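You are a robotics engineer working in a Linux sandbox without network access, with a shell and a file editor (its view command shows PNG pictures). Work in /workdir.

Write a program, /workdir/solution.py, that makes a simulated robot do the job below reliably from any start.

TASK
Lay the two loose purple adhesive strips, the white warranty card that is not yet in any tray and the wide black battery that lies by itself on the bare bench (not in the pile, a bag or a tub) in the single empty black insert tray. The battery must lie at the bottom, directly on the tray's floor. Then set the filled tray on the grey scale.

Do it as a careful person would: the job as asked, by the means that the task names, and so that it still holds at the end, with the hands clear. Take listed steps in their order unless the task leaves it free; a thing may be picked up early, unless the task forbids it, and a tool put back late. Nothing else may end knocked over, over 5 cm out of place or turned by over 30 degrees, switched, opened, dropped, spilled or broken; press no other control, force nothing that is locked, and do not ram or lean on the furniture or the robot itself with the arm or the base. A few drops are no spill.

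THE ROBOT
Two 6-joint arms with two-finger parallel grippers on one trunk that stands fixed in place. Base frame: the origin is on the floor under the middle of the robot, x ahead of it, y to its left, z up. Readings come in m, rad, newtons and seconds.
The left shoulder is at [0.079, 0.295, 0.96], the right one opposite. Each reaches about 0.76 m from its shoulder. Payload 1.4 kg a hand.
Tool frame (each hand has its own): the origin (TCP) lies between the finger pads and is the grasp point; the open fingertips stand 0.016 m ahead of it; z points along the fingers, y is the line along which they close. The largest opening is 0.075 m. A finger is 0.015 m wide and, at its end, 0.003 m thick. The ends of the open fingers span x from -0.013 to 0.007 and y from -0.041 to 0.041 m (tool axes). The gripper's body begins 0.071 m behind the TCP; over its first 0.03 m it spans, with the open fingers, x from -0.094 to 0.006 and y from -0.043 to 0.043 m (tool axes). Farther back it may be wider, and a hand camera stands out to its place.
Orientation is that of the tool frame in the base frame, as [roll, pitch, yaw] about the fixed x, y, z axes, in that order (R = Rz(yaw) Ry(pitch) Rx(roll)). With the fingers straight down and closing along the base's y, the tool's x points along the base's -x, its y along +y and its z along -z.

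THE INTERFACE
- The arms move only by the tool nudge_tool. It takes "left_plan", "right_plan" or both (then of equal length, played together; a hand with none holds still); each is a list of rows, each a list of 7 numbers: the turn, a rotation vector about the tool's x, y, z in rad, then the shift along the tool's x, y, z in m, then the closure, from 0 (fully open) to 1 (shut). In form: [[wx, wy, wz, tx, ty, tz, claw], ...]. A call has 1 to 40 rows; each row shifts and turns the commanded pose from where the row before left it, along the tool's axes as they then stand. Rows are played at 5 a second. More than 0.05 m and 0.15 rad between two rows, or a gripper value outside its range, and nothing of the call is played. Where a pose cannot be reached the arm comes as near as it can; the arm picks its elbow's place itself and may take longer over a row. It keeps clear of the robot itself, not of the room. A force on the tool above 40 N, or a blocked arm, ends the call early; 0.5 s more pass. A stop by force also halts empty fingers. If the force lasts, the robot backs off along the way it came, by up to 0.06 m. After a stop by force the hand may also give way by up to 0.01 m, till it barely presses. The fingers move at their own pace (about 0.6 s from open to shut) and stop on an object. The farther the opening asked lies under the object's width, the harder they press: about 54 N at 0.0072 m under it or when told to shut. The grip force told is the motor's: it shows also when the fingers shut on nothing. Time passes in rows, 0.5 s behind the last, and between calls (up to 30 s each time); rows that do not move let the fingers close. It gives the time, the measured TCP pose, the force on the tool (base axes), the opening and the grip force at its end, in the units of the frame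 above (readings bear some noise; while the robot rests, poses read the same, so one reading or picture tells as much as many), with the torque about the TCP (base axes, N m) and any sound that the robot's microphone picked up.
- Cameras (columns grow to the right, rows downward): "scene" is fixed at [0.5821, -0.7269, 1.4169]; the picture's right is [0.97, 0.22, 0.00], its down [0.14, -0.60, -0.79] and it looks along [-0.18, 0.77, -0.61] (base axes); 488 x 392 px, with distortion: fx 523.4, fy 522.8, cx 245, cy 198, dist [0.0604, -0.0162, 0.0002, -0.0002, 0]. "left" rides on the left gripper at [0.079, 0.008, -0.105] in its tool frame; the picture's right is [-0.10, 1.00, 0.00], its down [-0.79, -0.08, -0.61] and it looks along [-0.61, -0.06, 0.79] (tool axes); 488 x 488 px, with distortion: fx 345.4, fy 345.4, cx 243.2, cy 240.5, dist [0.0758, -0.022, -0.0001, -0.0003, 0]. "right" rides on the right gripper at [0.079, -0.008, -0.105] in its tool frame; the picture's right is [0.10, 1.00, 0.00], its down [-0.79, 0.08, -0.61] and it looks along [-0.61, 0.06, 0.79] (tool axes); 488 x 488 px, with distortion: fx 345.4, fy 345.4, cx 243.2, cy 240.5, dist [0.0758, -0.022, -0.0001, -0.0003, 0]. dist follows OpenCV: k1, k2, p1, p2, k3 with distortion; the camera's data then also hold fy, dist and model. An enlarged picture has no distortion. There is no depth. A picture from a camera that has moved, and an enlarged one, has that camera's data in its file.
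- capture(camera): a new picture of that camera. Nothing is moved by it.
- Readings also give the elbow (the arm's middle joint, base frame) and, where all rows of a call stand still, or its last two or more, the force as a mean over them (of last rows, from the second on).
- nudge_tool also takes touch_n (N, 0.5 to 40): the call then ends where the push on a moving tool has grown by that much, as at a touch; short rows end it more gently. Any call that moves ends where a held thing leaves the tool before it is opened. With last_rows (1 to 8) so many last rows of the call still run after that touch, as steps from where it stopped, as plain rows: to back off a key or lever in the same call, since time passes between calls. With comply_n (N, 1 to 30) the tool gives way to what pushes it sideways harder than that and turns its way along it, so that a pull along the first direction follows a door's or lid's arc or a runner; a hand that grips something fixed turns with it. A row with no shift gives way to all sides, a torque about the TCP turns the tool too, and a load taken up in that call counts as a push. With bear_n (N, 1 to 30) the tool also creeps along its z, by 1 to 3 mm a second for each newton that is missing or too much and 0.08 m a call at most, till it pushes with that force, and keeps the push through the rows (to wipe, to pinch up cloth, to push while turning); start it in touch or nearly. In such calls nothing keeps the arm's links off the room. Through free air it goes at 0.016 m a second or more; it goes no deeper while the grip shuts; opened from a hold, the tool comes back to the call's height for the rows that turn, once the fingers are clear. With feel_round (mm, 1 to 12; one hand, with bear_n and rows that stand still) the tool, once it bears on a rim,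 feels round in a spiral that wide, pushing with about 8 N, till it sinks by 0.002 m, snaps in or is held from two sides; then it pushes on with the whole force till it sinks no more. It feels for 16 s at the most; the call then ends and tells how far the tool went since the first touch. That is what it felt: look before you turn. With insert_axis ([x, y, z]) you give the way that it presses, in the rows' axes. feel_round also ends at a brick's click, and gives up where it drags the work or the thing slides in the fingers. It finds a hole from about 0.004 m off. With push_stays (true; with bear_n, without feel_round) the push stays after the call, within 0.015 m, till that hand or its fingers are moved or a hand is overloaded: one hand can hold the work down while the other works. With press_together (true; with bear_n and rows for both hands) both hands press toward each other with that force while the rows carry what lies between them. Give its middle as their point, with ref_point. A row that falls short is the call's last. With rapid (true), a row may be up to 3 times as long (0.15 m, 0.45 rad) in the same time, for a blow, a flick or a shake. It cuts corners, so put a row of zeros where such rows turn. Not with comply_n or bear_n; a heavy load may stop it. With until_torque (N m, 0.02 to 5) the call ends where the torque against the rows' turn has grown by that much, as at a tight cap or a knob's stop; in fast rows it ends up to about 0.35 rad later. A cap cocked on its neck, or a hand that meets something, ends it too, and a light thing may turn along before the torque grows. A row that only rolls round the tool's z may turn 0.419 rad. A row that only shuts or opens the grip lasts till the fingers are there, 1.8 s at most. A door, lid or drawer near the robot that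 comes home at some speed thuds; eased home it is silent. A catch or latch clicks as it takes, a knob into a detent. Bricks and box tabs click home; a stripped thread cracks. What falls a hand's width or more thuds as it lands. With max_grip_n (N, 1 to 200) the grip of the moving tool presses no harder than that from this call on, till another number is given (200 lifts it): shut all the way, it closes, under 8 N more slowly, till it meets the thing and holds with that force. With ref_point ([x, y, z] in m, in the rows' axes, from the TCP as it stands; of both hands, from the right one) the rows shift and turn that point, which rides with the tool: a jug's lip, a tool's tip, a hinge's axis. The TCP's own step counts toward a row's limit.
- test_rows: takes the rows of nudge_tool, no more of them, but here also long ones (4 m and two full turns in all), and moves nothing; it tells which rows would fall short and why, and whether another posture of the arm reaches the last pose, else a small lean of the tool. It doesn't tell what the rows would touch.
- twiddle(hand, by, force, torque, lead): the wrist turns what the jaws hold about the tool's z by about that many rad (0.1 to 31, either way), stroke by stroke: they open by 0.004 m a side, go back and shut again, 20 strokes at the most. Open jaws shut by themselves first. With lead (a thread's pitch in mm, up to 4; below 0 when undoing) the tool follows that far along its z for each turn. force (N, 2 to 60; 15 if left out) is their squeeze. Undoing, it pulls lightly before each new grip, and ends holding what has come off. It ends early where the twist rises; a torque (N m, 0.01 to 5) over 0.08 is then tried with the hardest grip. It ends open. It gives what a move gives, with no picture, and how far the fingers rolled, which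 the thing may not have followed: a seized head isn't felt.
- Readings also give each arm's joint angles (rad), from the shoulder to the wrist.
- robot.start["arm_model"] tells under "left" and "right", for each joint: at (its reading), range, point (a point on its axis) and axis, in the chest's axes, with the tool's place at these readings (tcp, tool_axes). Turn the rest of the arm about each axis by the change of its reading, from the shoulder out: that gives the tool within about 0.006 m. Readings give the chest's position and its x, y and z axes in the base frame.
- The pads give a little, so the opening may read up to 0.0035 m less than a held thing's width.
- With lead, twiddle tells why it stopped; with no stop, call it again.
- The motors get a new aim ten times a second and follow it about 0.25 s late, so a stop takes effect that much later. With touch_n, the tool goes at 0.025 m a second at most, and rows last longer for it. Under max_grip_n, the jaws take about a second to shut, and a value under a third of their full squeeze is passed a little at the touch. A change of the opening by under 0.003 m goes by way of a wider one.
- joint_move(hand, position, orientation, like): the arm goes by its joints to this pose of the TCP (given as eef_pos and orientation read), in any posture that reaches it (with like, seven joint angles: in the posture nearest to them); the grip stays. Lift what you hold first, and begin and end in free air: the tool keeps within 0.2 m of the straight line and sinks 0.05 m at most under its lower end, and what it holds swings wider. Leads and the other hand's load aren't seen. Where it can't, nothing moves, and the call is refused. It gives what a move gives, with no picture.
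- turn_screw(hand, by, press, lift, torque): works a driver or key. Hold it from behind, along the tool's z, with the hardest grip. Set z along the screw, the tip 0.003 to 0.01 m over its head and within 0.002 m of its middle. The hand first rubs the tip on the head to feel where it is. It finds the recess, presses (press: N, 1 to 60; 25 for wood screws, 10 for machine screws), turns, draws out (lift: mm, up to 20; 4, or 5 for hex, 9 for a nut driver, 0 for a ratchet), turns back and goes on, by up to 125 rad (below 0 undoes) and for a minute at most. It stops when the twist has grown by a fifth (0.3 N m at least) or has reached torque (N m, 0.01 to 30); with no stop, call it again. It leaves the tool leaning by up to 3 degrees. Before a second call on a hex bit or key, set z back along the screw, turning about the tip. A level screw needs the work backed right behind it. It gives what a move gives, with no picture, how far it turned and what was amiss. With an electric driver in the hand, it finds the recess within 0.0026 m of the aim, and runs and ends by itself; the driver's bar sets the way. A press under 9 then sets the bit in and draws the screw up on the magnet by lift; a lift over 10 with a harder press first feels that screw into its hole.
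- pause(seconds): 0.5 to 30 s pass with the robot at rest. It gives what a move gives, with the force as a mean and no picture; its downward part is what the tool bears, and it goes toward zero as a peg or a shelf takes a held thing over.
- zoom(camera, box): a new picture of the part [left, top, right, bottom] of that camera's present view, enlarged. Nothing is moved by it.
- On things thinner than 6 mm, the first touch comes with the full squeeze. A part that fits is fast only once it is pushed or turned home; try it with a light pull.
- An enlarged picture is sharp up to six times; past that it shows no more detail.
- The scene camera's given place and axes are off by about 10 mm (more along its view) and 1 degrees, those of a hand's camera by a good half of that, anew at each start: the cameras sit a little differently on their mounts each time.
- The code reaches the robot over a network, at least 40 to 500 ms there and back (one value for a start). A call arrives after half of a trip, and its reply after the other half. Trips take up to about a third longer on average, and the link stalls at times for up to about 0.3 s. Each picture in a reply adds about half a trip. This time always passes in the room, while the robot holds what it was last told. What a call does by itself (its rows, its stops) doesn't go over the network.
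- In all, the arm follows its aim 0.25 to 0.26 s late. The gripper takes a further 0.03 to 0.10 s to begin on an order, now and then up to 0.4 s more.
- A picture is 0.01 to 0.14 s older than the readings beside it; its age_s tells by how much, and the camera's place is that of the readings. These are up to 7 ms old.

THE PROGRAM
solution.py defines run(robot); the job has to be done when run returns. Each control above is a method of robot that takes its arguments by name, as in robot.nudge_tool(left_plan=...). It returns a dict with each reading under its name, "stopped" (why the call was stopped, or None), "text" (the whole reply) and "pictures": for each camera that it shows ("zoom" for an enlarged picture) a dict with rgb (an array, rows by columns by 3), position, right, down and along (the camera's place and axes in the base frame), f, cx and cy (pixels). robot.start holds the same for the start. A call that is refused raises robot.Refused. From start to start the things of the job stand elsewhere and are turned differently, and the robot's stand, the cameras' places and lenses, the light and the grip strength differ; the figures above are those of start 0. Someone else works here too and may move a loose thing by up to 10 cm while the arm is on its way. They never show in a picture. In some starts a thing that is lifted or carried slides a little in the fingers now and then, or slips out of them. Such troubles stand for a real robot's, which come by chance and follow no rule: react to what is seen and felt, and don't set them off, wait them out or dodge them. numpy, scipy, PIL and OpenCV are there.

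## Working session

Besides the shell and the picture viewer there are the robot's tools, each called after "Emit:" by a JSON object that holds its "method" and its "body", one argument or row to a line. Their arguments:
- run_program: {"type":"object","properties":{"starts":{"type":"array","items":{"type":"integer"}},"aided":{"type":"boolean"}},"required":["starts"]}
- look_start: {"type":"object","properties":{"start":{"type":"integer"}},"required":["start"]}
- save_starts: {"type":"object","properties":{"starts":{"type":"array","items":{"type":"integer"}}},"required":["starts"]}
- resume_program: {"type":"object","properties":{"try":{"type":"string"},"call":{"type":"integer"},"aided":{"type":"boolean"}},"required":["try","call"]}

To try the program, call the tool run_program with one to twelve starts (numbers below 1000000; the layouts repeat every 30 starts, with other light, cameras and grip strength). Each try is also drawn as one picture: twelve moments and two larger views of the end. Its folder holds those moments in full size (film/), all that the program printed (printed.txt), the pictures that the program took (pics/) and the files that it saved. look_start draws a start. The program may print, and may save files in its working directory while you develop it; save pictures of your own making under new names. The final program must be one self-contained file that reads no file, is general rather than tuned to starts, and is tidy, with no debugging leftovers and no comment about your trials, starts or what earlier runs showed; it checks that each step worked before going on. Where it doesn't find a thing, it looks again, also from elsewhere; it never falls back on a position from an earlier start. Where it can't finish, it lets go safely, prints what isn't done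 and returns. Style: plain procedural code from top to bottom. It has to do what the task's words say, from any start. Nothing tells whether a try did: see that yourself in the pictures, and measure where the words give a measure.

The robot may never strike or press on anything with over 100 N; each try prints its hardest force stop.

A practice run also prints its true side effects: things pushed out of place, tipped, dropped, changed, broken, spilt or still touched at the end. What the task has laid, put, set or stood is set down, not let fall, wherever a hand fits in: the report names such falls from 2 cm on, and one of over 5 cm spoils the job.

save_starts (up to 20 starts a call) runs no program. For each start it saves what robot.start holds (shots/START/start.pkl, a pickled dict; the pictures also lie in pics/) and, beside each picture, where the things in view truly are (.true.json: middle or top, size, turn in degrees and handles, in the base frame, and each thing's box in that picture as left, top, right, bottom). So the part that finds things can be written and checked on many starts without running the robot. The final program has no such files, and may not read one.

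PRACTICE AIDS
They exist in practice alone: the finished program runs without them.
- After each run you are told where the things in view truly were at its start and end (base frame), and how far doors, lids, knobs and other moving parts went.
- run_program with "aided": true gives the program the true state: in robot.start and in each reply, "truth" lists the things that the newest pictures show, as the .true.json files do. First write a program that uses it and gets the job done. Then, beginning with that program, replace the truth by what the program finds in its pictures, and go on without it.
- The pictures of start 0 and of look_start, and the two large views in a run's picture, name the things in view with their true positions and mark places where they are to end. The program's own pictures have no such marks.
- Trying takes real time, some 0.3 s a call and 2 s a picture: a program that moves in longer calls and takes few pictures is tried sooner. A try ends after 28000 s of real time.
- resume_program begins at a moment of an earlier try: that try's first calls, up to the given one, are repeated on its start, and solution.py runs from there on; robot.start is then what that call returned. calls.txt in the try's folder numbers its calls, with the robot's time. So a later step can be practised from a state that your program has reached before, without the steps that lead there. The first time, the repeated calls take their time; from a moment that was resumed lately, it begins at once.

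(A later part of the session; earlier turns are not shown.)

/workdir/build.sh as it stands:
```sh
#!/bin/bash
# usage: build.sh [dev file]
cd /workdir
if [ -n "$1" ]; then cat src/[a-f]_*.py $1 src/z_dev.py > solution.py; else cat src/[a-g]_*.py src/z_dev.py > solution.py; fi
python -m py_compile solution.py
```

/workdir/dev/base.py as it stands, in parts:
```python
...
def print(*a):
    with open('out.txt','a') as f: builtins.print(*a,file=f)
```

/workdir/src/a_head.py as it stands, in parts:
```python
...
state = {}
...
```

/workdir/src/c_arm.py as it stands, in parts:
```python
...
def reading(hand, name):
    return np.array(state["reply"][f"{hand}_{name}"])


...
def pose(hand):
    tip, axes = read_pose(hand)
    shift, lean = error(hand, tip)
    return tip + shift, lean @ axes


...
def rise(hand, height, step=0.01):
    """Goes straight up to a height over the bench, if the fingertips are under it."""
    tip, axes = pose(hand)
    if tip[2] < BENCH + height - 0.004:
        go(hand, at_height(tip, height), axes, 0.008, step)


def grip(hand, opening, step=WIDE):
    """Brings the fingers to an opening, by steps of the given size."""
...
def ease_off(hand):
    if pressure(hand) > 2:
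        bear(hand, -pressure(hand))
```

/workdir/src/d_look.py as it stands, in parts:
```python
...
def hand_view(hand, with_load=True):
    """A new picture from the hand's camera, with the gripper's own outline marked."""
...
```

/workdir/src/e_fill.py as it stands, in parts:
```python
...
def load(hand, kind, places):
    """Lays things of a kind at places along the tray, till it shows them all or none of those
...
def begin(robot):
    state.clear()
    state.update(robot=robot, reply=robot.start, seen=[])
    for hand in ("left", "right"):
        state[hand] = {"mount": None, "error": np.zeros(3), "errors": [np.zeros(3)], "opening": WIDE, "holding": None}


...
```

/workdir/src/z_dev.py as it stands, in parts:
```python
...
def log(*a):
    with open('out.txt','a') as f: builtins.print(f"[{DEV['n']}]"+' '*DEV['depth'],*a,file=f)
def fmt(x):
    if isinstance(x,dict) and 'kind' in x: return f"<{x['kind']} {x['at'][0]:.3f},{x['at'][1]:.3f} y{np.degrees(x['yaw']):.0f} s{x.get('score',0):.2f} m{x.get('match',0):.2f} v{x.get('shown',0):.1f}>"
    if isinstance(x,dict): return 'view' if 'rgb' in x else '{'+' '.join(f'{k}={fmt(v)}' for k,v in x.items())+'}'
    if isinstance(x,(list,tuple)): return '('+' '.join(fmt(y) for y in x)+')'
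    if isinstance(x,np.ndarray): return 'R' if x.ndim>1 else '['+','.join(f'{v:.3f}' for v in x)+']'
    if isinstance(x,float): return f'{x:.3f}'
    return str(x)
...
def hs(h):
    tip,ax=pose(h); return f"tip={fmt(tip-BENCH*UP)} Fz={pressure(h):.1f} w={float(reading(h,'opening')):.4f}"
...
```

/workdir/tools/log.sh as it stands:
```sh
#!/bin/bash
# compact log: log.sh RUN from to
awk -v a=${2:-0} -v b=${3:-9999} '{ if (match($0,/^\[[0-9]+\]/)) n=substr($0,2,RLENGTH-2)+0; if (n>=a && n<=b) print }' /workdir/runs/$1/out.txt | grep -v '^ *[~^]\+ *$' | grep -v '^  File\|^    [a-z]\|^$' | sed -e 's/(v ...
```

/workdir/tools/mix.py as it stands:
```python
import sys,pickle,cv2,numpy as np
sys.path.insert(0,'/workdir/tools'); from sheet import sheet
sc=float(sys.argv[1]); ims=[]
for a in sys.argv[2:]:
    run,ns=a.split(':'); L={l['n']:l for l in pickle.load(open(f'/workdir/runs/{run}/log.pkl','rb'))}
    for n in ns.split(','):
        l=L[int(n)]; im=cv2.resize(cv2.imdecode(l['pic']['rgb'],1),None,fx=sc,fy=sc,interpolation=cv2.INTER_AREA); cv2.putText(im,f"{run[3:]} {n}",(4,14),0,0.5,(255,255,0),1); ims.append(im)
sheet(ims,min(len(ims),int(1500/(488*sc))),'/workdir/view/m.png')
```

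Emit:
{"method": "run_program", "body": {
  "starts": [4,7,8,10,13,14,15,16],
  "aided": true
}}

```text
start 4: the program ran to its end; ended at 328 s after 205 calls; force stops 0; side effects: none; picture: runs/027_start4/film.png
truly, at the start (base frame, m): wide battery middle [0.516, -0.021, 0.762], turned -45.0 degrees; insert top [0.395, 0.115, 0.762], turned -45.0 degrees; adhesive strip middle [0.569, 0.145, 0.76], its own corners [[0.538, 0.139, 0.76], [0.557, 0.116, 0.76], [0.6, 0.151, 0.76], [0.581, 0.174, 0.76]], 100% lying open; adhesive strip middle [0.605, 0.117, 0.76], its own corners [[0.575, 0.106, 0.76], [0.597, 0.086, 0.76], [0.634, 0.128, 0.76], [0.612, 0.148, 0.76]], 100% lying open; warranty card middle [0.523, 0.198, 0.76], its own corners [[0.476, 0.191, 0.76], [0.525, 0.15, 0.76], [0.571, 0.205, 0.76], [0.522, 0.246, 0.76]], 100% lying open; insert tray middle [0.396, 0.113, 0.767], turned -45.0 degrees; check scale middle [0.593, -0.206, 0.769], turned 138.0 degrees; phone battery middle [0.601, 0.405, 0.821], turned -173.0 degrees; phone battery middle [0.603, 0.406, 0.816], turned -170.0 degrees; phone battery middle [0.603, 0.401, 0.807], turned -165.0 degrees; phone battery middle [0.604, 0.405, 0.812], turned -169.0 degrees; phone battery middle [0.606, 0.403, 0.803], turned -164.0 degrees; phone battery middle [0.606, 0.398, 0.794], turned -156.0 degrees; phone battery middle [0.606, 0.403, 0.798], turned -163.0 degrees; phone battery middle [0.606, 0.397, 0.789], turned -157.0 degrees; phone battery middle [0.607, 0.395, 0.785], turned -157.0 degrees
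truly, at the end (base frame, m): wide battery middle [0.59, -0.2, 0.782], turned -9.0 degrees; insert top [0.598, -0.199, 0.78], turned -12.0 degrees; adhesive strip middle [0.581, -0.197, 0.785], its own corners [[0.562, -0.222, 0.785], [0.592, -0.227, 0.785], [0.601, -0.172, 0.785], [0.571, -0.167, 0.785]], 100% lying open; adhesive strip middle [0.611, -0.204, 0.785], its own corners [[0.594, -0.23, 0.785], [0.624, -0.232, 0.785], [0.628, -0.177, 0.785], [0.598, -0.175, 0.785]], 100% lying open; warranty card middle [0.596, -0.201, 0.784], its own corners [[0.57, -0.16, 0.784], [0.553, -0.222, 0.784], [0.622, -0.241, 0.784], [0.64, -0.18, 0.784]], 100% lying open; insert tray middle [0.6, -0.2, 0.785], turned -12.0 degrees; check scale middle [0.593, -0.206, 0.769], turned 138.0 degrees; front filled anti-static bag middle [0.272, 0.67, 0.764]; phone battery middle [0.601, 0.405, 0.821], turned -173.0 degrees; phone battery middle [0.603, 0.406, 0.816], turned -170.0 degrees; phone battery middle [0.608, 0.439, 0.825], turned -89.0 degrees; phone battery middle [0.604, 0.405, 0.812], turned -169.0 degrees; phone battery middle [0.603, 0.401, 0.807], turned -165.0 degrees; phone battery middle [0.606, 0.403, 0.803], turned -164.0 degrees; phone battery middle [0.606, 0.403, 0.798], turned -163.0 degrees; phone battery middle [0.606, 0.398, 0.794], turned -156.0 degrees
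truly, parts that move: check scale tare button slides from 0 (shut) to 2 (open) mm: -0 at the start, -0 to -0 on the way, -0 at the end

start 7: the program ran to its end; ended at 375 s after 219 calls; force stops 0; side effects: none; picture: runs/027_start7/film.png
truly, at the start (base frame, m): wide battery middle [0.445, -0.021, 0.762], turned -45.0 degrees; insert top [0.324, 0.115, 0.762], turned -45.0 degrees; adhesive strip middle [0.499, 0.145, 0.76], its own corners [[0.467, 0.139, 0.76], [0.486, 0.116, 0.76], [0.53, 0.151, 0.76], [0.511, 0.174, 0.76]], 100% lying open; adhesive strip middle [0.534, 0.117, 0.76], its own corners [[0.504, 0.105, 0.76], [0.527, 0.086, 0.76], [0.564, 0.128, 0.76], [0.541, 0.148, 0.76]], 100% lying open; warranty card middle [0.453, 0.198, 0.76], its own corners [[0.405, 0.191, 0.76], [0.454, 0.15, 0.76], [0.5, 0.205, 0.76], [0.451, 0.246, 0.76]], 100% lying open; insert tray middle [0.325, 0.113, 0.767], turned -45.0 degrees; check scale middle [0.569, -0.184, 0.769], turned 101.0 degrees; phone battery middle [0.531, 0.405, 0.821], turned -173.0 degrees; phone battery middle [0.533, 0.406, 0.816], turned -170.0 degrees; phone battery middle [0.532, 0.401, 0.807], turned -165.0 degrees; phone battery middle [0.533, 0.405, 0.812], turned -169.0 degrees; phone battery middle [0.536, 0.403, 0.803], turned -164.0 degrees; phone battery middle [0.535, 0.398, 0.794], turned -156.0 degrees; phone battery middle [0.536, 0.402, 0.798], turned -163.0 degrees; phone battery middle [0.536, 0.396, 0.789], turned -157.0 degrees; phone battery middle [0.536, 0.394, 0.785], turned -157.0 degrees
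truly, at the end (base frame, m): wide battery middle [0.555, -0.188, 0.782], turned -45.0 degrees; insert top [0.555, -0.184, 0.78], turned -45.0 degrees; adhesive strip middle [0.545, -0.177, 0.785], its own corners [[0.515, -0.188, 0.785], [0.537, -0.208, 0.785], [0.575, -0.167, 0.785], [0.553, -0.147, 0.785]], 100% lying open; adhesive strip middle [0.57, -0.201, 0.786], its own corners [[0.539, -0.209, 0.785], [0.56, -0.231, 0.785], [0.6, -0.192, 0.785], [0.579, -0.17, 0.785]], 100% lying open; warranty card middle [0.556, -0.187, 0.784], its own corners [[0.556, -0.139, 0.784], [0.508, -0.182, 0.784], [0.556, -0.235, 0.784], [0.604, -0.193, 0.784]], 100% lying open; insert tray middle [0.556, -0.186, 0.785], turned -45.0 degrees; check scale middle [0.569, -0.184, 0.769], turned 101.0 degrees; front filled anti-static bag middle [0.202, 0.67, 0.764]; insert tray middle [0.413, 0.686, 0.807], turned -49.0 degrees; warranty card middle [0.415, 0.695, 0.803], its own corners [[0.414, 0.744, 0.803], [0.367, 0.701, 0.803], [0.415, 0.647, 0.803], [0.463, 0.69, 0.803]], 100% lying open; black blister tray middle [0.677, 0.487, 0.953], turned -74.0 degrees; black blister tray middle [0.679, 0.487, 0.98], turned -74.0 degrees; black blister tray middle [0.68, 0.489, 0.989], turned -73.0 degrees; black blister tray middle [0.68, 0.487, 0.944], turned -74.0 degrees; black blister tray middle [0.681, 0.489, 0.962], turned -74.0 degrees; black blister tray middle [0.679, 0.488, 0.935], turned -75.0 degrees
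truly, parts that move: check scale tare button slides from 0 (shut) to 2 (open) mm: -0 at the start, -0 to -0 on the way, -0 at the end

start 8: the program ran to its end; ended at 372 s after 222 calls; force stops 0; side effects: none; picture: runs/027_start8/film.png
truly, at the start (base frame, m): wide battery middle [0.481, -0.056, 0.762], turned -45.0 degrees; insert top [0.359, 0.079, 0.762], turned -45.0 degrees; adhesive strip middle [0.534, 0.11, 0.76], its own corners [[0.503, 0.104, 0.76], [0.522, 0.081, 0.76], [0.565, 0.116, 0.76], [0.546, 0.139, 0.76]], 100% lying open; adhesive strip middle [0.569, 0.082, 0.76], its own corners [[0.54, 0.07, 0.76], [0.562, 0.051, 0.76], [0.599, 0.093, 0.76], [0.576, 0.113, 0.76]], 100% lying open; warranty card middle [0.488, 0.163, 0.76], its own corners [[0.44, 0.156, 0.76], [0.489, 0.115, 0.76], [0.535, 0.17, 0.76], [0.486, 0.211, 0.76]], 100% lying open; insert tray middle [0.361, 0.078, 0.767], turned -45.0 degrees; check scale middle [0.617, -0.271, 0.769], turned -13.0 degrees; phone battery middle [0.566, 0.37, 0.821], turned -173.0 degrees; phone battery middle [0.568, 0.37, 0.816], turned -170.0 degrees; phone battery middle [0.567, 0.366, 0.807], turned -165.0 degrees; phone battery middle [0.569, 0.369, 0.812], turned -169.0 degrees; phone battery middle [0.571, 0.367, 0.803], turned -164.0 degrees; phone battery middle [0.571, 0.363, 0.794], turned -156.0 degrees; phone battery middle [0.571, 0.367, 0.798], turned -163.0 degrees; phone battery middle [0.571, 0.361, 0.789], turned -157.0 degrees; phone battery middle [0.571, 0.359, 0.785], turned -157.0 degrees
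truly, at the end (base frame, m): wide battery middle [0.615, -0.274, 0.782], turned 12.0 degrees; insert top [0.625, -0.282, 0.78], turned 12.0 degrees; adhesive strip middle [0.644, -0.277, 0.785], its own corners [[0.637, -0.308, 0.785], [0.666, -0.3, 0.785], [0.651, -0.246, 0.785], [0.622, -0.254, 0.785]], 100% lying open; adhesive strip middle [0.611, -0.285, 0.785], its own corners [[0.602, -0.316, 0.785], [0.632, -0.309, 0.785], [0.619, -0.254, 0.785], [0.589, -0.261, 0.785]], 100% lying open; warranty card middle [0.624, -0.282, 0.784], its own corners [[0.584, -0.255, 0.785], [0.593, -0.318, 0.784], [0.664, -0.308, 0.784], [0.655, -0.245, 0.784]], 100% lying open; insert tray middle [0.627, -0.282, 0.785], turned 12.0 degrees; check scale middle [0.617, -0.271, 0.769], turned -13.0 degrees; phone battery middle [0.566, 0.37, 0.821], turned -173.0 degrees; phone battery middle [0.573, 0.403, 0.825], turned -89.0 degrees; phone battery middle [0.568, 0.37, 0.816], turned -170.0 degrees; phone battery middle [0.569, 0.369, 0.812], turned -169.0 degrees; phone battery middle [0.567, 0.366, 0.807], turned -165.0 degrees; phone battery middle [0.571, 0.367, 0.803], turned -164.0 degrees; phone battery middle [0.571, 0.367, 0.798], turned -163.0 degrees; phone battery middle [0.571, 0.363, 0.794], turned -156.0 degrees; phone battery middle [0.571, 0.361, 0.789], turned -157.0 degrees
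truly, parts that move: check scale tare button slides from 0 (shut) to 2 (open) mm: -0 at the start, -0 to -0 on the way, -0 at the end

start 10: the program ran to its end; ended at 392 s after 248 calls; force stops 0; side effects: none; picture: runs/027_start10/film.png
truly, at the start (base frame, m): wide battery middle [0.481, -0.056, 0.762], turned -45.0 degrees; insert top [0.359, 0.079, 0.762], turned -45.0 degrees; adhesive strip middle [0.534, 0.11, 0.76], its own corners [[0.503, 0.104, 0.76], [0.522, 0.081, 0.76], [0.565, 0.116, 0.76], [0.546, 0.139, 0.76]], 100% lying open; adhesive strip middle [0.569, 0.082, 0.76], its own corners [[0.54, 0.07, 0.76], [0.562, 0.051, 0.76], [0.599, 0.093, 0.76], [0.576, 0.113, 0.76]], 100% lying open; warranty card middle [0.488, 0.163, 0.76], its own corners [[0.44, 0.156, 0.76], [0.489, 0.115, 0.76], [0.535, 0.17, 0.76], [0.486, 0.211, 0.76]], 100% lying open; insert tray middle [0.361, 0.078, 0.767], turned -45.0 degrees; check scale middle [0.612, -0.254, 0.769], turned -111.0 degrees; phone battery middle [0.573, 0.403, 0.825], turned -89.0 degrees; short battery middle [0.567, 0.421, 0.821], turned -81.0 degrees; short battery middle [0.564, 0.419, 0.807], turned -75.0 degrees; short battery middle [0.57, 0.422, 0.816], turned -81.0 degrees; short battery middle [0.564, 0.416, 0.794], turned -67.0 degrees; short battery middle [0.567, 0.419, 0.803], turned -74.0 degrees; short battery middle [0.572, 0.422, 0.812], turned -80.0 degrees; short battery middle [0.566, 0.415, 0.789], turned -67.0 degrees; short battery middle [0.569, 0.42, 0.798], turned -73.0 degrees
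truly, at the end (base frame, m): wide battery middle [0.607, -0.255, 0.782], turned -52.0 degrees; insert top [0.609, -0.257, 0.78], turned -53.0 degrees; adhesive strip middle [0.541, 0.089, 0.767], its own corners [[0.518, 0.107, 0.76], [0.515, 0.077, 0.76], [0.564, 0.072, 0.76], [0.567, 0.101, 0.76]], 100% lying open; adhesive strip middle [0.596, -0.243, 0.785], its own corners [[0.565, -0.248, 0.785], [0.583, -0.271, 0.785], [0.628, -0.238, 0.785], [0.61, -0.214, 0.785]], 100% lying open; warranty card middle [0.606, -0.255, 0.785], its own corners [[0.613, -0.208, 0.784], [0.56, -0.244, 0.784], [0.6, -0.303, 0.785], [0.653, -0.267, 0.785]], 100% lying open; insert tray middle [0.61, -0.259, 0.785], turned -53.0 degrees; check scale middle [0.612, -0.254, 0.769], turned -111.0 degrees; check scale tare button middle [0.536, -0.281, 0.779], slid to -0.0 (shut 0.0, open 0.002)
truly, parts that move: check scale tare button slides from 0 (shut) to 2 (open) mm: -0 at the start, -0 to -0 on the way, -0 at the end; long-cell contact arm turns from 0 (shut) to 108 (open) degrees: 108 at the start, 108 to 108 on the way, 108 at the end

start 13: the program ran to its end; ended at 459 s after 293 calls; force stops 0; side effects: none; picture: runs/027_start13/film.png
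truly, at the start (base frame, m): wide battery middle [0.445, -0.021, 0.762], turned -45.0 degrees; insert top [0.324, 0.115, 0.762], turned -45.0 degrees; adhesive strip middle [0.498, 0.145, 0.76], its own corners [[0.467, 0.139, 0.76], [0.486, 0.116, 0.76], [0.53, 0.151, 0.76], [0.511, 0.174, 0.76]], 100% lying open; adhesive strip middle [0.534, 0.117, 0.76], its own corners [[0.504, 0.106, 0.76], [0.527, 0.086, 0.76], [0.564, 0.128, 0.76], [0.541, 0.148, 0.76]], 100% lying open; warranty card middle [0.452, 0.198, 0.76], its own corners [[0.405, 0.191, 0.76], [0.454, 0.15, 0.76], [0.5, 0.205, 0.76], [0.451, 0.246, 0.76]], 100% lying open; insert tray middle [0.325, 0.113, 0.767], turned -45.0 degrees; check scale middle [0.634, -0.225, 0.769], turned -132.0 degrees; phone battery middle [0.531, 0.405, 0.821], turned -173.0 degrees; phone battery middle [0.533, 0.406, 0.816], turned -170.0 degrees; phone battery middle [0.532, 0.401, 0.807], turned -165.0 degrees; phone battery middle [0.533, 0.405, 0.812], turned -169.0 degrees; phone battery middle [0.536, 0.403, 0.803], turned -164.0 degrees; phone battery middle [0.535, 0.398, 0.794], turned -156.0 degrees; phone battery middle [0.536, 0.403, 0.798], turned -163.0 degrees; phone battery middle [0.536, 0.397, 0.789], turned -157.0 degrees; phone battery middle [0.536, 0.395, 0.785], turned -157.0 degrees
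truly, at the end (base frame, m): wide battery middle [0.629, -0.214, 0.782], turned -113.0 degrees; insert top [0.628, -0.215, 0.78], turned -113.0 degrees; adhesive strip middle [0.609, -0.226, 0.785], its own corners [[0.577, -0.226, 0.785], [0.591, -0.199, 0.785], [0.641, -0.226, 0.785], [0.627, -0.252, 0.785]], 100% lying open; adhesive strip middle [0.624, -0.195, 0.785], its own corners [[0.604, -0.171, 0.785], [0.592, -0.198, 0.785], [0.644, -0.22, 0.785], [0.656, -0.192, 0.785]], 100% lying open; warranty card middle [0.618, -0.21, 0.784], its own corners [[0.662, -0.19, 0.785], [0.603, -0.165, 0.784], [0.575, -0.231, 0.784], [0.634, -0.256, 0.785]], 100% lying open; insert tray middle [0.628, -0.217, 0.785], turned -113.0 degrees; check scale middle [0.634, -0.225, 0.769], turned -132.0 degrees; phone battery middle [0.531, 0.405, 0.821], turned -173.0 degrees; phone battery middle [0.533, 0.406, 0.816], turned -170.0 degrees; phone battery middle [0.537, 0.439, 0.825], turned -89.0 degrees; short battery middle [0.532, 0.456, 0.821], turned -81.0 degrees; phone battery middle [0.533, 0.405, 0.812], turned -169.0 degrees; phone battery middle [0.532, 0.401, 0.807], turned -165.0 degrees; short battery middle [0.528, 0.454, 0.807], turned -75.0 degrees; phone battery middle [0.536, 0.403, 0.803], turned -164.0 degrees; phone battery middle [0.536, 0.403, 0.798], turned -163.0 degrees
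truly, parts that move: check scale tare button slides from 0 (shut) to 2 (open) mm: -0 at the start, -0 to -0 on the way, -0 at the end

start 14: the program ran to its end; ended at 379 s after 230 calls; force stops 0; side effects: none; picture: runs/027_start14/film.png
truly, at the start (base frame, m): wide battery middle [0.516, -0.092, 0.762], turned -45.0 degrees; insert top [0.395, 0.044, 0.762], turned -45.0 degrees; adhesive strip middle [0.569, 0.074, 0.76], its own corners [[0.538, 0.068, 0.76], [0.557, 0.045, 0.76], [0.6, 0.08, 0.76], [0.582, 0.104, 0.76]], 100% lying open; adhesive strip middle [0.605, 0.046, 0.76], its own corners [[0.575, 0.035, 0.76], [0.598, 0.015, 0.76], [0.634, 0.058, 0.76], [0.612, 0.077, 0.76]], 100% lying open; warranty card middle [0.523, 0.127, 0.76], its own corners [[0.476, 0.12, 0.76], [0.525, 0.079, 0.76], [0.571, 0.135, 0.76], [0.522, 0.176, 0.76]], 100% lying open; insert tray middle [0.396, 0.043, 0.767], turned -45.0 degrees; check scale middle [0.687, -0.343, 0.769], turned 121.0 degrees
truly, at the end (base frame, m): wide battery middle [0.677, -0.332, 0.782], turned -31.0 degrees; insert top [0.677, -0.332, 0.78], turned -32.0 degrees; adhesive strip middle [0.668, -0.327, 0.785], its own corners [[0.639, -0.34, 0.785], [0.663, -0.358, 0.785], [0.697, -0.314, 0.785], [0.673, -0.296, 0.785]], 100% lying open; adhesive strip middle [0.695, -0.342, 0.785], its own corners [[0.667, -0.358, 0.785], [0.692, -0.374, 0.785], [0.723, -0.327, 0.785], [0.698, -0.311, 0.785]], 100% lying open; warranty card middle [0.678, -0.333, 0.784], its own corners [[0.693, -0.379, 0.784], [0.725, -0.324, 0.784], [0.663, -0.288, 0.784], [0.631, -0.343, 0.784]], 100% lying open; insert tray middle [0.679, -0.333, 0.785], turned -32.0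 degrees; check scale middle [0.687, -0.343, 0.769], turned 121.0 degrees; front filled anti-static bag middle [0.272, 0.599, 0.764]; adhesive strip middle [0.44, 0.646, 0.803], its own corners [[0.411, 0.635, 0.803], [0.433, 0.615, 0.803], [0.47, 0.658, 0.803], [0.447, 0.677, 0.803]], 100% lying open; insert tray middle [0.483, 0.616, 0.807], turned -49.0 degrees; insert tray middle [0.483, 0.614, 0.794], turned -50.0 degrees; warranty card middle [0.485, 0.625, 0.803], its own corners [[0.485, 0.673, 0.803], [0.437, 0.63, 0.803], [0.486, 0.577, 0.803], [0.533, 0.62, 0.803]], 100% lying open; insert tray middle [0.482, 0.612, 0.78], turned -49.0 degrees; insert tray middle [0.482, 0.61, 0.767], turned -50.0 degrees; phone battery middle [0.608, 0.368, 0.825], turned -89.0 degrees; phone battery middle [0.601, 0.335, 0.821], turned -173.0 degrees
truly, parts that move: check scale tare button slides from 0 (shut) to 2 (open) mm: -0 at the start, -0 to -0 on the way, -0 at the end

start 15: the program ran to its end; ended at 403 s after 252 calls; force stops 0; side effects: none; picture: runs/027_start15/film.png
truly, at the start (base frame, m): wide battery middle [0.445, -0.021, 0.762], turned -45.0 degrees; insert top [0.324, 0.115, 0.762], turned -45.0 degrees; adhesive strip middle [0.499, 0.145, 0.76], its own corners [[0.467, 0.139, 0.76], [0.486, 0.116, 0.76], [0.53, 0.151, 0.76], [0.511, 0.174, 0.76]], 100% lying open; adhesive strip middle [0.534, 0.117, 0.76], its own corners [[0.504, 0.105, 0.76], [0.527, 0.086, 0.76], [0.564, 0.128, 0.76], [0.541, 0.148, 0.76]], 100% lying open; warranty card middle [0.453, 0.198, 0.76], its own corners [[0.405, 0.191, 0.76], [0.454, 0.15, 0.76], [0.5, 0.205, 0.76], [0.451, 0.246, 0.76]], 100% lying open; insert tray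 middle [0.325, 0.113, 0.767], turned -45.0 degrees; check scale middle [0.593, -0.281, 0.769], turned 64.0 degrees; phone battery middle [0.531, 0.405, 0.821], turned -173.0 degrees; phone battery middle [0.533, 0.406, 0.816], turned -170.0 degrees; phone battery middle [0.532, 0.401, 0.807], turned -165.0 degrees; phone battery middle [0.533, 0.405, 0.812], turned -169.0 degrees; phone battery middle [0.536, 0.403, 0.803], turned -164.0 degrees; phone battery middle [0.535, 0.398, 0.794], turned -156.0 degrees; phone battery middle [0.536, 0.402, 0.798], turned -163.0 degrees; phone battery middle [0.536, 0.396, 0.789], turned -157.0 degrees; phone battery middle [0.536, 0.394, 0.785], turned -157.0 degrees
truly, at the end (base frame, m): wide battery middle [0.584, -0.284, 0.782], turned -61.0 degrees; insert top [0.585, -0.286, 0.78], turned -61.0 degrees; adhesive strip middle [0.59, -0.3, 0.784], its own corners [[0.559, -0.299, 0.784], [0.572, -0.325, 0.784], [0.622, -0.301, 0.784], [0.609, -0.274, 0.784]], 100% lying open; adhesive strip middle [0.546, -0.243, 0.784], its own corners [[0.514, -0.247, 0.783], [0.531, -0.271, 0.786], [0.577, -0.24, 0.786], [0.56, -0.215, 0.782]], 100% lying open; warranty card middle [0.558, -0.246, 0.785], its own corners [[0.568, -0.199, 0.78], [0.512, -0.23, 0.78], [0.547, -0.293, 0.788], [0.603, -0.261, 0.788]], 100% lying open; insert tray middle [0.586, -0.288, 0.785], turned -61.0 degrees; check scale middle [0.593, -0.281, 0.769], turned 65.0 degrees; phone battery middle [0.531, 0.405, 0.821], turned -173.0 degrees; phone battery middle [0.533, 0.406, 0.816], turned -170.0 degrees; phone battery middle [0.537, 0.438, 0.825], turned -89.0 degrees; phone battery middle [0.533, 0.405, 0.812], turned -169.0 degrees; phone battery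 middle [0.532, 0.401, 0.807], turned -165.0 degrees; phone battery middle [0.536, 0.403, 0.803], turned -164.0 degrees; phone battery middle [0.536, 0.402, 0.798], turned -163.0 degrees; phone battery middle [0.535, 0.398, 0.794], turned -156.0 degrees; phone battery middle [0.536, 0.396, 0.789], turned -157.0 degrees
truly, parts that move: check scale tare button slides from 0 (shut) to 2 (open) mm: -0 at the start, -0 to -0 on the way, -0 at the end
EXC

start 16: the program ran to its end; ended at 392 s after 239 calls; force stops 0; side effects: none; picture: runs/027_start16/film.png
truly, at the start (base frame, m): wide battery middle [0.481, -0.056, 0.762], turned -45.0 degrees; insert top [0.359, 0.079, 0.762], turned -45.0 degrees; adhesive strip middle [0.534, 0.11, 0.76], its own corners [[0.503, 0.104, 0.76], [0.522, 0.081, 0.76], [0.565, 0.116, 0.76], [0.546, 0.139, 0.76]], 100% lying open; adhesive strip middle [0.569, 0.082, 0.76], its own corners [[0.54, 0.07, 0.76], [0.562, 0.051, 0.76], [0.599, 0.093, 0.76], [0.576, 0.113, 0.76]], 100% lying open; warranty card middle [0.488, 0.163, 0.76], its own corners [[0.44, 0.156, 0.76], [0.489, 0.115, 0.76], [0.535, 0.17, 0.76], [0.486, 0.211, 0.76]], 100% lying open; insert tray middle [0.361, 0.078, 0.767], turned -45.0 degrees; check scale middle [0.66, -0.303, 0.769], turned -55.0 degrees; phone battery middle [0.566, 0.37, 0.821], turned -173.0 degrees; phone battery middle [0.568, 0.37, 0.816], turned -170.0 degrees; phone battery middle [0.567, 0.366, 0.807], turned -165.0 degrees; phone battery middle [0.569, 0.369, 0.812], turned -169.0 degrees; phone battery middle [0.571, 0.367, 0.803], turned -164.0 degrees; phone battery middle [0.571, 0.363, 0.794], turned -156.0 degrees; phone battery middle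 [0.571, 0.367, 0.798], turned -163.0 degrees; phone battery middle [0.571, 0.361, 0.789], turned -157.0 degrees; phone battery middle [0.571, 0.359, 0.785], turned -157.0 degrees
truly, at the end (base frame, m): wide battery middle [0.646, -0.314, 0.782], turned -29.0 degrees; insert top [0.652, -0.316, 0.78], turned -29.0 degrees; adhesive strip middle [0.664, -0.324, 0.785], its own corners [[0.638, -0.342, 0.785], [0.664, -0.356, 0.785], [0.691, -0.307, 0.785], [0.664, -0.292, 0.785]], 100% lying open; adhesive strip middle [0.651, -0.317, 0.785], its own corners [[0.624, -0.335, 0.785], [0.651, -0.349, 0.785], [0.677, -0.3, 0.785], [0.651, -0.286, 0.785]], 100% lying open; warranty card middle [0.643, -0.314, 0.785], its own corners [[0.631, -0.267, 0.785], [0.595, -0.321, 0.784], [0.655, -0.36, 0.784], [0.691, -0.307, 0.785]], 100% lying open; insert tray middle [0.654, -0.317, 0.785], turned -29.0 degrees; check scale middle [0.66, -0.303, 0.769], turned -55.0 degrees; front filled anti-static bag middle [0.237, 0.634, 0.764]; phone battery middle [0.566, 0.37, 0.821], turned -173.0 degrees; phone battery middle [0.573, 0.403, 0.825], turned -89.0 degrees; phone battery middle [0.568, 0.37, 0.816], turned -170.0 degrees; phone battery middle [0.569, 0.369, 0.812], turned -169.0 degrees; phone battery middle [0.567, 0.366, 0.807], turned -165.0 degrees; phone battery middle [0.571, 0.367, 0.803], turned -164.0 degrees; phone battery middle [0.571, 0.367, 0.798], turned -163.0 degrees; phone battery middle [0.571, 0.363, 0.794], turned -156.0 degrees
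truly, parts that move: check scale tare button slides from 0 (shut) to 2 (open) mm: -0 at the start, -0 to -0 on the way, -0 at the end
```

```bash
cd /workdir && python tools/sum.py runs/027_*; echo; tools/log.sh 027_start15 85 260 170 | grep -v "look\|grips\|move_tray\|learn" | cut -c1-170 | head -60
```

```text
start10 B19 r.70 in1 C56 L r.75 in1 S91 in1 S125 in1 T210 r.65 onT end248 | tilt 0/41 2/35 2/35 | 
start13 B19 r.65 in1 C54 r.81 in1 S81 in0 S121 in1 S154 in1 T223 MISS231 MISS237 T248 r.52 onT end293 | tilt 3/28 4/29 4/30 | 
start14 B19 r.66 in1 C51 r.81 in1 S99 in1 S136 in2 T181 r.52 onT end230 | tilt 0/37 1/38 0/37 | 
start15 B19 r.70 in1 C55 r.64 in1 S96 in1 S131 in2 T190 r.27 onF !!<run_path>.Unfinished: the tray is not to be seen end252 | tilt 2/34 4/31 4/32 | 
start16 B10 r.75 in1 C49 r.80 in1 S91 L in1 S126 in2 T187 r.56 onT end239 | tilt 3/32 1/35 2/36 | card 111->124 [-6,4,0]
start4 B10 r.70 in1 C43 r.74 in1 S82 L in1 S115 in2 T166 r.57 onT end205 | tilt 2/38 2/37 2/37 | 
start7 B10 r.83 in1 C41 r.80 in1 S76 in1 S114 in2 T178 r.67 onT end219 | tilt 1/38 3/26 3/35 | 
start8 B10 r.78 in1 C43 r.74 in1 S91 in1 S125 L in2 T176 r.65 onT end222 | tilt 4/27 3/28 3/32 | battery 77->89 [6,5,0]

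[91] < lay = None 
 TRUTH batt[.322,.116,.764] y-45 t0 stri[.499,.145,0.76] stri[.534,.117,0.76] card[.299,.148,.766] tray[.325,.113,.767] y-45 t0
[91] > find (left tray)
[94] < find = <tray .328,.108 y133 s1.06 m0.91 v0.8>) 
[94] < recognise () = <card .302,.145 y321 s0.64 m1.00 v1.0> [.044,-.006,.000]
[94] < count_inside 1 
[94] < load = None 
 TRUTH batt[.322,.116,.764] y-45 t0 stri[.499,.145,0.76] stri[.534,.117,0.76] card[.299,.148,.766] tray[.325,.113,.767] y-45 t0
[94] > load (left strip (-.017 .017))
[94] > find (left strip)
[96] < find = <strip .539,.112 y48 s1.04 m0.98 v1.0>) 
[96] < tilt_for .314 
[96] > pick (left <strip .539,.112 y48 s1.04 m0.98 v1.0> .314 6)
[110] < press_evenly None tip=[.538,.113,.000] Fz=6.7 w=.0750
[115] < left_behind False tip=[.537,.114,.035] Fz=-2.2 w=.0442
[115] < pick = True 
 TRUTH batt[.322,.116,.764] y-45 t0 stri[.499,.145,0.76] stri[.532,.116,.804] card[.299,.148,.766] tray[.325,.113,.767] y-45 t0
[115] > lay (left .314 -.017)
[126] < lay = None 
 TRUTH batt[.322,.116,.764] y-45 t0 stri[.499,.145,0.76] stri[.309,.129,.767] card[.299,.148,.766] tray[.325,.113,.767] y-45 t0
[126] > find (left tray)
[129] < find = <tray .327,.107 y133 s1.05 m0.91 v0.8>) 
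[129] < count_inside 1 
[129] > find (left strip)
[131] < find = <strip .503,.143 y37 s1.05 m0.98 v1.0>) 
[131] < tilt_for .140 
[131] > pick (left <strip .503,.143 y37 s1.05 m0.98 v1.0> .140 6)
[141] < press_evenly None tip=[.500,.140,.001] Fz=5.7 w=.0743
[146] < left_behind False tip=[.501,.139,.035] Fz=-1.8 w=.0451
[146] < pick = True 
 TRUTH batt[.322,.116,.764] y-45 t0 stri[.496,.143,.802] stri[.309,.129,.767] card[.299,.148,.766] tray[.325,.113,.767] y-45 t0
[146] > lay (left .140 .017)
[158] < lay = None 
 TRUTH batt[.322,.116,.764] y-45 t0 stri[.333,.103,.767] stri[.309,.129,.767] card[.299,.148,.766] tray[.325,.113,.767] y-45 t0
[158] > find (left tray)
[161] < find = <tray .327,.109 y133 s1.06 m0.91 v0.8>) 
[161] < count_inside 2 
[161] < load = None 
 TRUTH batt[.322,.116,.764] y-45 t0 stri[.333,.103,.767] stri[.309,.129,.767] card[.299,.148,.766] tray[.325,.113,.767] y-45 t0
[162] > weigh (right)
[180] > find (right tray)
[182] < find = <tray .329,.135 y136 s0.98 m0.91 v1.0>) 
[182] > find (right scale)
[184] < find = <scale .600,-.280 y336 s0.83 m0.92 v1.0>) 
[184] < plan_carry (1 .800 .436 [.600,-.280,.760] .527) 
[188] < try_berth ([.601,-.274,.760] <scale .601,-.274 y336 s0.83 m1.00 v0.3>) 
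[188] > find (right tray)
[190] < find = <tray .325,.137 y135 s1.04 m0.84 v0.9>) 
[190] > take_tray (right 1 .800 .436)
[202] < touch_down None tip=[.270,.200,.007] Fz=3.7 w=.0284
[205] < take_tray = .811 
 TRUTH batt[.319,.113,0.8] y-45 t1 stri[0.33,0.1,.802] stri[.281,.147,.802] card[0.29,0.15,.803] tray[.323,0.11,.802] y-45 t1
[205] < turning_place [.466,-.069,.760] 
 TRUTH batt[0.45,-.087,.801] y-45 t3 stri[.461,-.101,.803] stri[.412,-.053,.806] card[.421,-0.05,.806] tray[.454,-.091,.803] y-45 t3
 TRUTH batt[.448,-.085,.802] y-61 t2 stri[.455,-.101,.804] stri[.421,-.041,.806] card[.431,-.042,.807] tray[0.45,-.089,.805] y-62 t2
 TRUTH batt[.448,-.084,0.8] y-61 t4 stri[.454,-0.1,.802] stri[.421,-0.04,.801] card[0.43,-0.04,.803] tray[0.45,-.088,.802] y-61 t4
 TRUTH batt[0.58,-.283,.801] y-61 t4 stri[.586,-.299,.803] stri[.552,-.239,.803] card[.562,-0.24,.805] tray[.582,-.287,.803] y-61 t4
[224] > set_down (right .018)
[229] < touch_down None tip=[.560,-.198,.027] Fz=4.4 w=.0039
[232] < set_down = None 
```

```bash
cd /workdir && tools/log.sh 027_start10 123 185 190 | cut -c1-190 | head -42; echo; tools/log.sh 027_start13 223 250 170 | grep -v TRUTH | head -24
```

```text
[123] < look (<tray .361,.074 y136 s1.06 m0.91 v0.8> <strip .535,.107 y42 s0.93 m0.94 v0.4>)) lean=[ 2.5 -0. ] sag=3.2 h=160
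[123] < find = <tray .361,.074 y136 s1.06 m0.91 v0.8>) 
[123] < count_inside 1 
[123] > find (left strip)
[125] < look (<strip .540,.109 y40 s0.99 m0.89 v1.0> <tray .365,.076 y135 s0.77 m0.90 v0.3>)) lean=[ 2.5 -1. ] sag=1.3 h=154
[125] < find = <strip .540,.109 y40 s0.99 m0.89 v1.0>) 
[125] < tilt_for .314 
[125] > pick (left <strip .540,.109 y40 s0.99 m0.89 v1.0> .314 6)
[128] < look (<strip .537,.107 y39 s0.99 m0.95 v1.0>)) lean=[ 2.7 -0.2] sag=0.1 h=35
[134] < look (<strip .537,.107 y39 s0.99 m0.98 v1.0>)) lean=[3. 0.1] sag=-0.5 h=12
[143] < press_evenly None tip=[.535,.109,.000] Fz=6.4 w=.0749
[148] < left_behind False tip=[.536,.108,.034] Fz=-2.7 w=.0449
[148] < pick = True 
 TRUTH batt[.359,.079,.764] y-44 t0 stri[.541,.089,.767] stri[.346,.089,.767] card[.358,.078,.766] tray[0.36,.078,.767] y-45 t0
[148] > lay (left .314 .017)
[151] < look (<tray .361,.072 y135 s1.06 m1.00 v0.7>)) lean=[ 3.1 -0.1] sag=0.6 h=38
[153] < look (<tray .361,.072 y135 s1.06 m1.00 v0.3>)) lean=[3.1 0.2] sag=0.2 h=38
[162] < lay = None 
 TRUTH batt[.359,.079,.764] y-44 t0 stri[.541,.089,.767] stri[.346,.089,.767] card[.358,.078,.766] tray[0.36,.078,.767] y-45 t0
[162] > find (left tray)
[165] < look (<tray .362,.073 y136 s1.06 m0.78 v1.0>)) lean=[ 2.6 -0.3] sag=2.8 h=158
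[165] < find = <tray .362,.073 y136 s1.06 m0.78 v1.0>) 
[165] < count_inside 1 
[165] > find (left strip)
[167] < look (<tray .364,.073 y136 s1.02 m0.89 v0.6>)) lean=[ 2.4 -0.1] sag=5.2 h=161
[169] < look (<tray .364,.078 y135 s0.74 m0.89 v0.3>)) lean=[ 3. -0.8] sag=0.7 h=150
[171] < look ()) lean=[ 2.6 -0.1] sag=0.3 h=149
[173] < look (<tray .361,.073 y135 s1.01 m0.95 v0.4>)) lean=[ 2.5 -0.1] sag=2.4 h=152
[176] < look ()) lean=[ 2.5 -0.1] sag=0.3 h=151
[178] < look (<scale .619,-.264 y159 s0.67 m1.00 v0.7>)) lean=[ 3.2 -0. ] sag=-2.3 h=141
[180] < look (<scale .621,-.262 y159 s0.85 m1.00 v0.9>)) lean=[ 3. -0.2] sag=0.0 h=156
[182] < look (<tray .361,.077 y136 s1.07 m0.82 v0.9>)) lean=[2.8 0.3] sag=3.0 h=149
[184] < look (<tray .364,.073 y136 s1.01 m0.91 v0.4>)) lean=[ 2.4 -0. ] sag=4.5 h=160

[223] < look (<tray .333,.103 y134 s0.99 m0.91 v0.9>)) lean=[-1.7 -4.6] sag=-1.3 h=143
[223] < find = <tray .333,.103 y134 s0.99 m0.91 v0.9>) 
[223] > take_tray (right 1 .738 .698)
[226] < look (<tray .330,.099 y133 s0.99 m1.00 v0.4>)) lean=[-2. -4.9] sag=1.3 h=55
[231] < go False MISS tip=[.275,.167,.053] Fz=1.4 w=.0283
[232] < look (<tray .330,.099 y133 s0.99 m1.00 v0.4>)) lean=[-2.1 -4.8] sag=1.2 h=53
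[237] < go False MISS tip=[.274,.167,.053] Fz=0.7 w=.0283
[237] < take_tray = None 
[238] > find (right tray)
[240] < look (<tray .339,.110 y132 s1.04 m0.89 v1.0>)) lean=[-0.9 -8.6] sag=-3.8 h=143
[240] < find = <tray .339,.110 y132 s1.04 m0.89 v1.0>) 
[240] > find (right scale)
[242] < look (<scale .640,-.228 y136 s1.06 m1.00 v0.8>)) lean=[-0.8 -4.8] sag=4.4 h=153
[242] < find = <scale .640,-.228 y136 s1.06 m1.00 v0.8>) 
[242] < plan_carry (-1 .741 .524 [.640,-.228,.760] -.366) 
[244] < look (<scale .643,-.228 y136 s1.06 m1.00 v0.4>)) lean=[-0.6 -4. ] sag=8.2 h=105
[246] < look (<scale .643,-.228 y137 s1.06 m1.00 v0.4>)) lean=[-0.9 -3.5] sag=10.4 h=67
[246] < try_berth ([.643,-.228,.760] <scale .643,-.228 y137 s1.06 m1.00 v0.4>) 
[246] > find (right tray)
[248] < look (<tray .334,.105 y134 s1.02 m0.87 v0.9>)) lean=[-1.4 -5.5] sag=-0.9 h=139
[248] < find = <tray .334,.105 y134 s1.02 m0.87 v0.9>) 
[248] > take_tray (right -1 .741 .524)
```

```bash
cd /workdir && python tools/mix.py 0.75 027_start10:134,148,167,184 027_start13:226,232 027_start15:94,234
```

```text
(no output)
```

View /workdir/view/m.png

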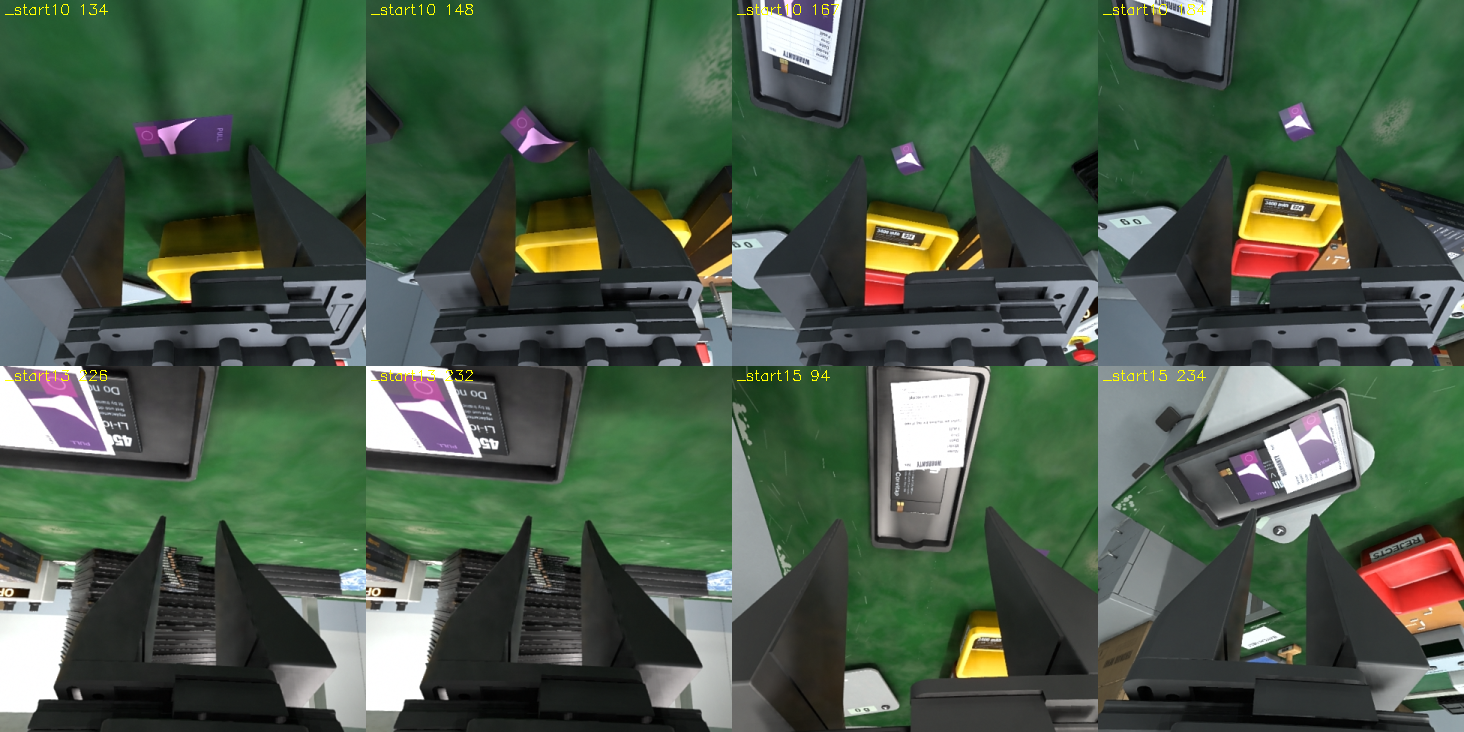

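```bash
cd /workdir && sed -n 140,148p runs/027_start10/calls.txt | tr '\n' ';'; python - <<'EOF'
import pickle
L=pickle.load(open('/workdir/runs/027_start13/log.pkl','rb'))
for l in L:
    if l['n'] in (226,232): print(l['n'],l['state']['right_joint angles'],l['state']['right_eef_pos'],l['state']['right_elbow'],l['state']['right_contact_force'])
EOF
cat > dev/x7.py <<'EOF'


def run(robot):
    begin(robot)
    L=pickle.load(open('/workdir/runs/027_start10/log.pkl','rb')); l=[x for x in L if x['n']==148][0]
    h='left'
    state[h].update(l['hand']); state[h]['holding']=None; state['seen']=l['seen']
    def show():
        hand_view(h); t=min([t for t in DEV['last'] if t['name']=='adhesive strip'],key=lambda t:np.linalg.norm(np.array(t['centre'])-pose(h)[0]))
        log('RES',hs(h),fmt(reading(h,'moment')),t['centre'],t['own_corners'],t['top_z'])
    show()
    for w in (0.06,0.054,0.051,0.048,0.045):
        grip(h,w,0.003); show()
    ease_off(h); show()
    rise(h,0.035); show()
EOF
./build.sh dev/x7.py
```

```text
140 217.6 s nudge_tool;141 219.2 s nudge_tool;142 220.8 s nudge_tool;143 222.4 s nudge_tool;144 225.6 s nudge_tool;145 227.2 s nudge_tool;146 229.1 s nudge_tool;147 230.5 s nudge_tool;148 230.6 s capture;226 [1.194, 0.689, 0.0, 1.576, 0.316, 1.82, 0.389] [0.2698, 0.1627, 0.829] [0.1277, -0.1245, 1.163] [-0.6, -0.5, 1.9]
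232 [1.196, 0.689, 0.0, 1.585, 0.304, 1.827, 0.387] [0.2696, 0.1621, 0.827] [0.1277, -0.1245, 1.163] [-0.2, 0.1, 1.4]
```

Emit:
{"method": "resume_program", "body": {
  "try": "027_start10",
  "call": 143,
  "aided": true
}}

```text
start 10: the program ran to its end; ended at 237 s after 17 calls; force stops 0; side effects: strip is still touched; picture: runs/028_start10/film.png
truly, at the start (base frame, m): wide battery middle [0.481, -0.056, 0.762], turned -45.0 degrees; insert top [0.359, 0.079, 0.762], turned -45.0 degrees; adhesive strip middle [0.534, 0.11, 0.76], its own corners [[0.503, 0.104, 0.76], [0.522, 0.081, 0.76], [0.565, 0.116, 0.76], [0.546, 0.139, 0.76]], 100% lying open; adhesive strip middle [0.569, 0.082, 0.76], its own corners [[0.54, 0.07, 0.76], [0.562, 0.051, 0.76], [0.599, 0.093, 0.76], [0.576, 0.113, 0.76]], 100% lying open; warranty card middle [0.488, 0.163, 0.76], its own corners [[0.44, 0.156, 0.76], [0.489, 0.115, 0.76], [0.535, 0.17, 0.76], [0.486, 0.211, 0.76]], 100% lying open; insert tray middle [0.361, 0.078, 0.767], turned -45.0 degrees; check scale middle [0.612, -0.254, 0.769], turned -111.0 degrees; phone battery middle [0.573, 0.403, 0.825], turned -89.0 degrees; short battery middle [0.567, 0.421, 0.821], turned -81.0 degrees; short battery middle [0.564, 0.419, 0.807], turned -75.0 degrees; short battery middle [0.57, 0.422, 0.816], turned -81.0 degrees; short battery middle [0.564, 0.416, 0.794], turned -67.0 degrees; short battery middle [0.567, 0.419, 0.803], turned -74.0 degrees; short battery middle [0.572, 0.422, 0.812], turned -80.0 degrees; short battery middle [0.566, 0.415, 0.789], turned -67.0 degrees; short battery middle [0.569, 0.42, 0.798], turned -73.0 degrees
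truly, at the end (base frame, m): wide battery middle [0.359, 0.079, 0.764], turned -44.0 degrees; adhesive strip middle [0.526, 0.111, 0.783], its own corners [[0.505, 0.113, 0.807], [0.524, 0.09, 0.807], [0.548, 0.109, 0.76], [0.529, 0.132, 0.76]], 67% lying open; insert tray middle [0.36, 0.078, 0.767], turned -45.0 degrees; check scale middle [0.612, -0.254, 0.769], turned -111.0 degrees; phone battery middle [0.645, 0.027, 0.765], turned 45.0 degrees; returns tub middle [0.661, 0.011, 0.785], turned -45.0 degrees; phone battery middle [0.677, -0.005, 0.765], turned 46.0 degrees; packed carton middle [0.796, 0.156, 0.811], turned -55.0 degrees; packed carton middle [0.798, 0.151, 0.791], turned -50.0 degrees; packed carton middle [0.799, 0.156, 0.77], turned -53.0 degrees; rejects tub middle [0.76, -0.088, 0.785], turned -45.0 degrees; check scale tare button middle [0.536, -0.281, 0.779], slid to -0.0 (shut 0.0, open 0.002)
truly, parts that move: check scale tare button slides from 0 (shut) to 2 (open) mm: -0 at the start, -0 to -0 on the way, -0 at the end
```

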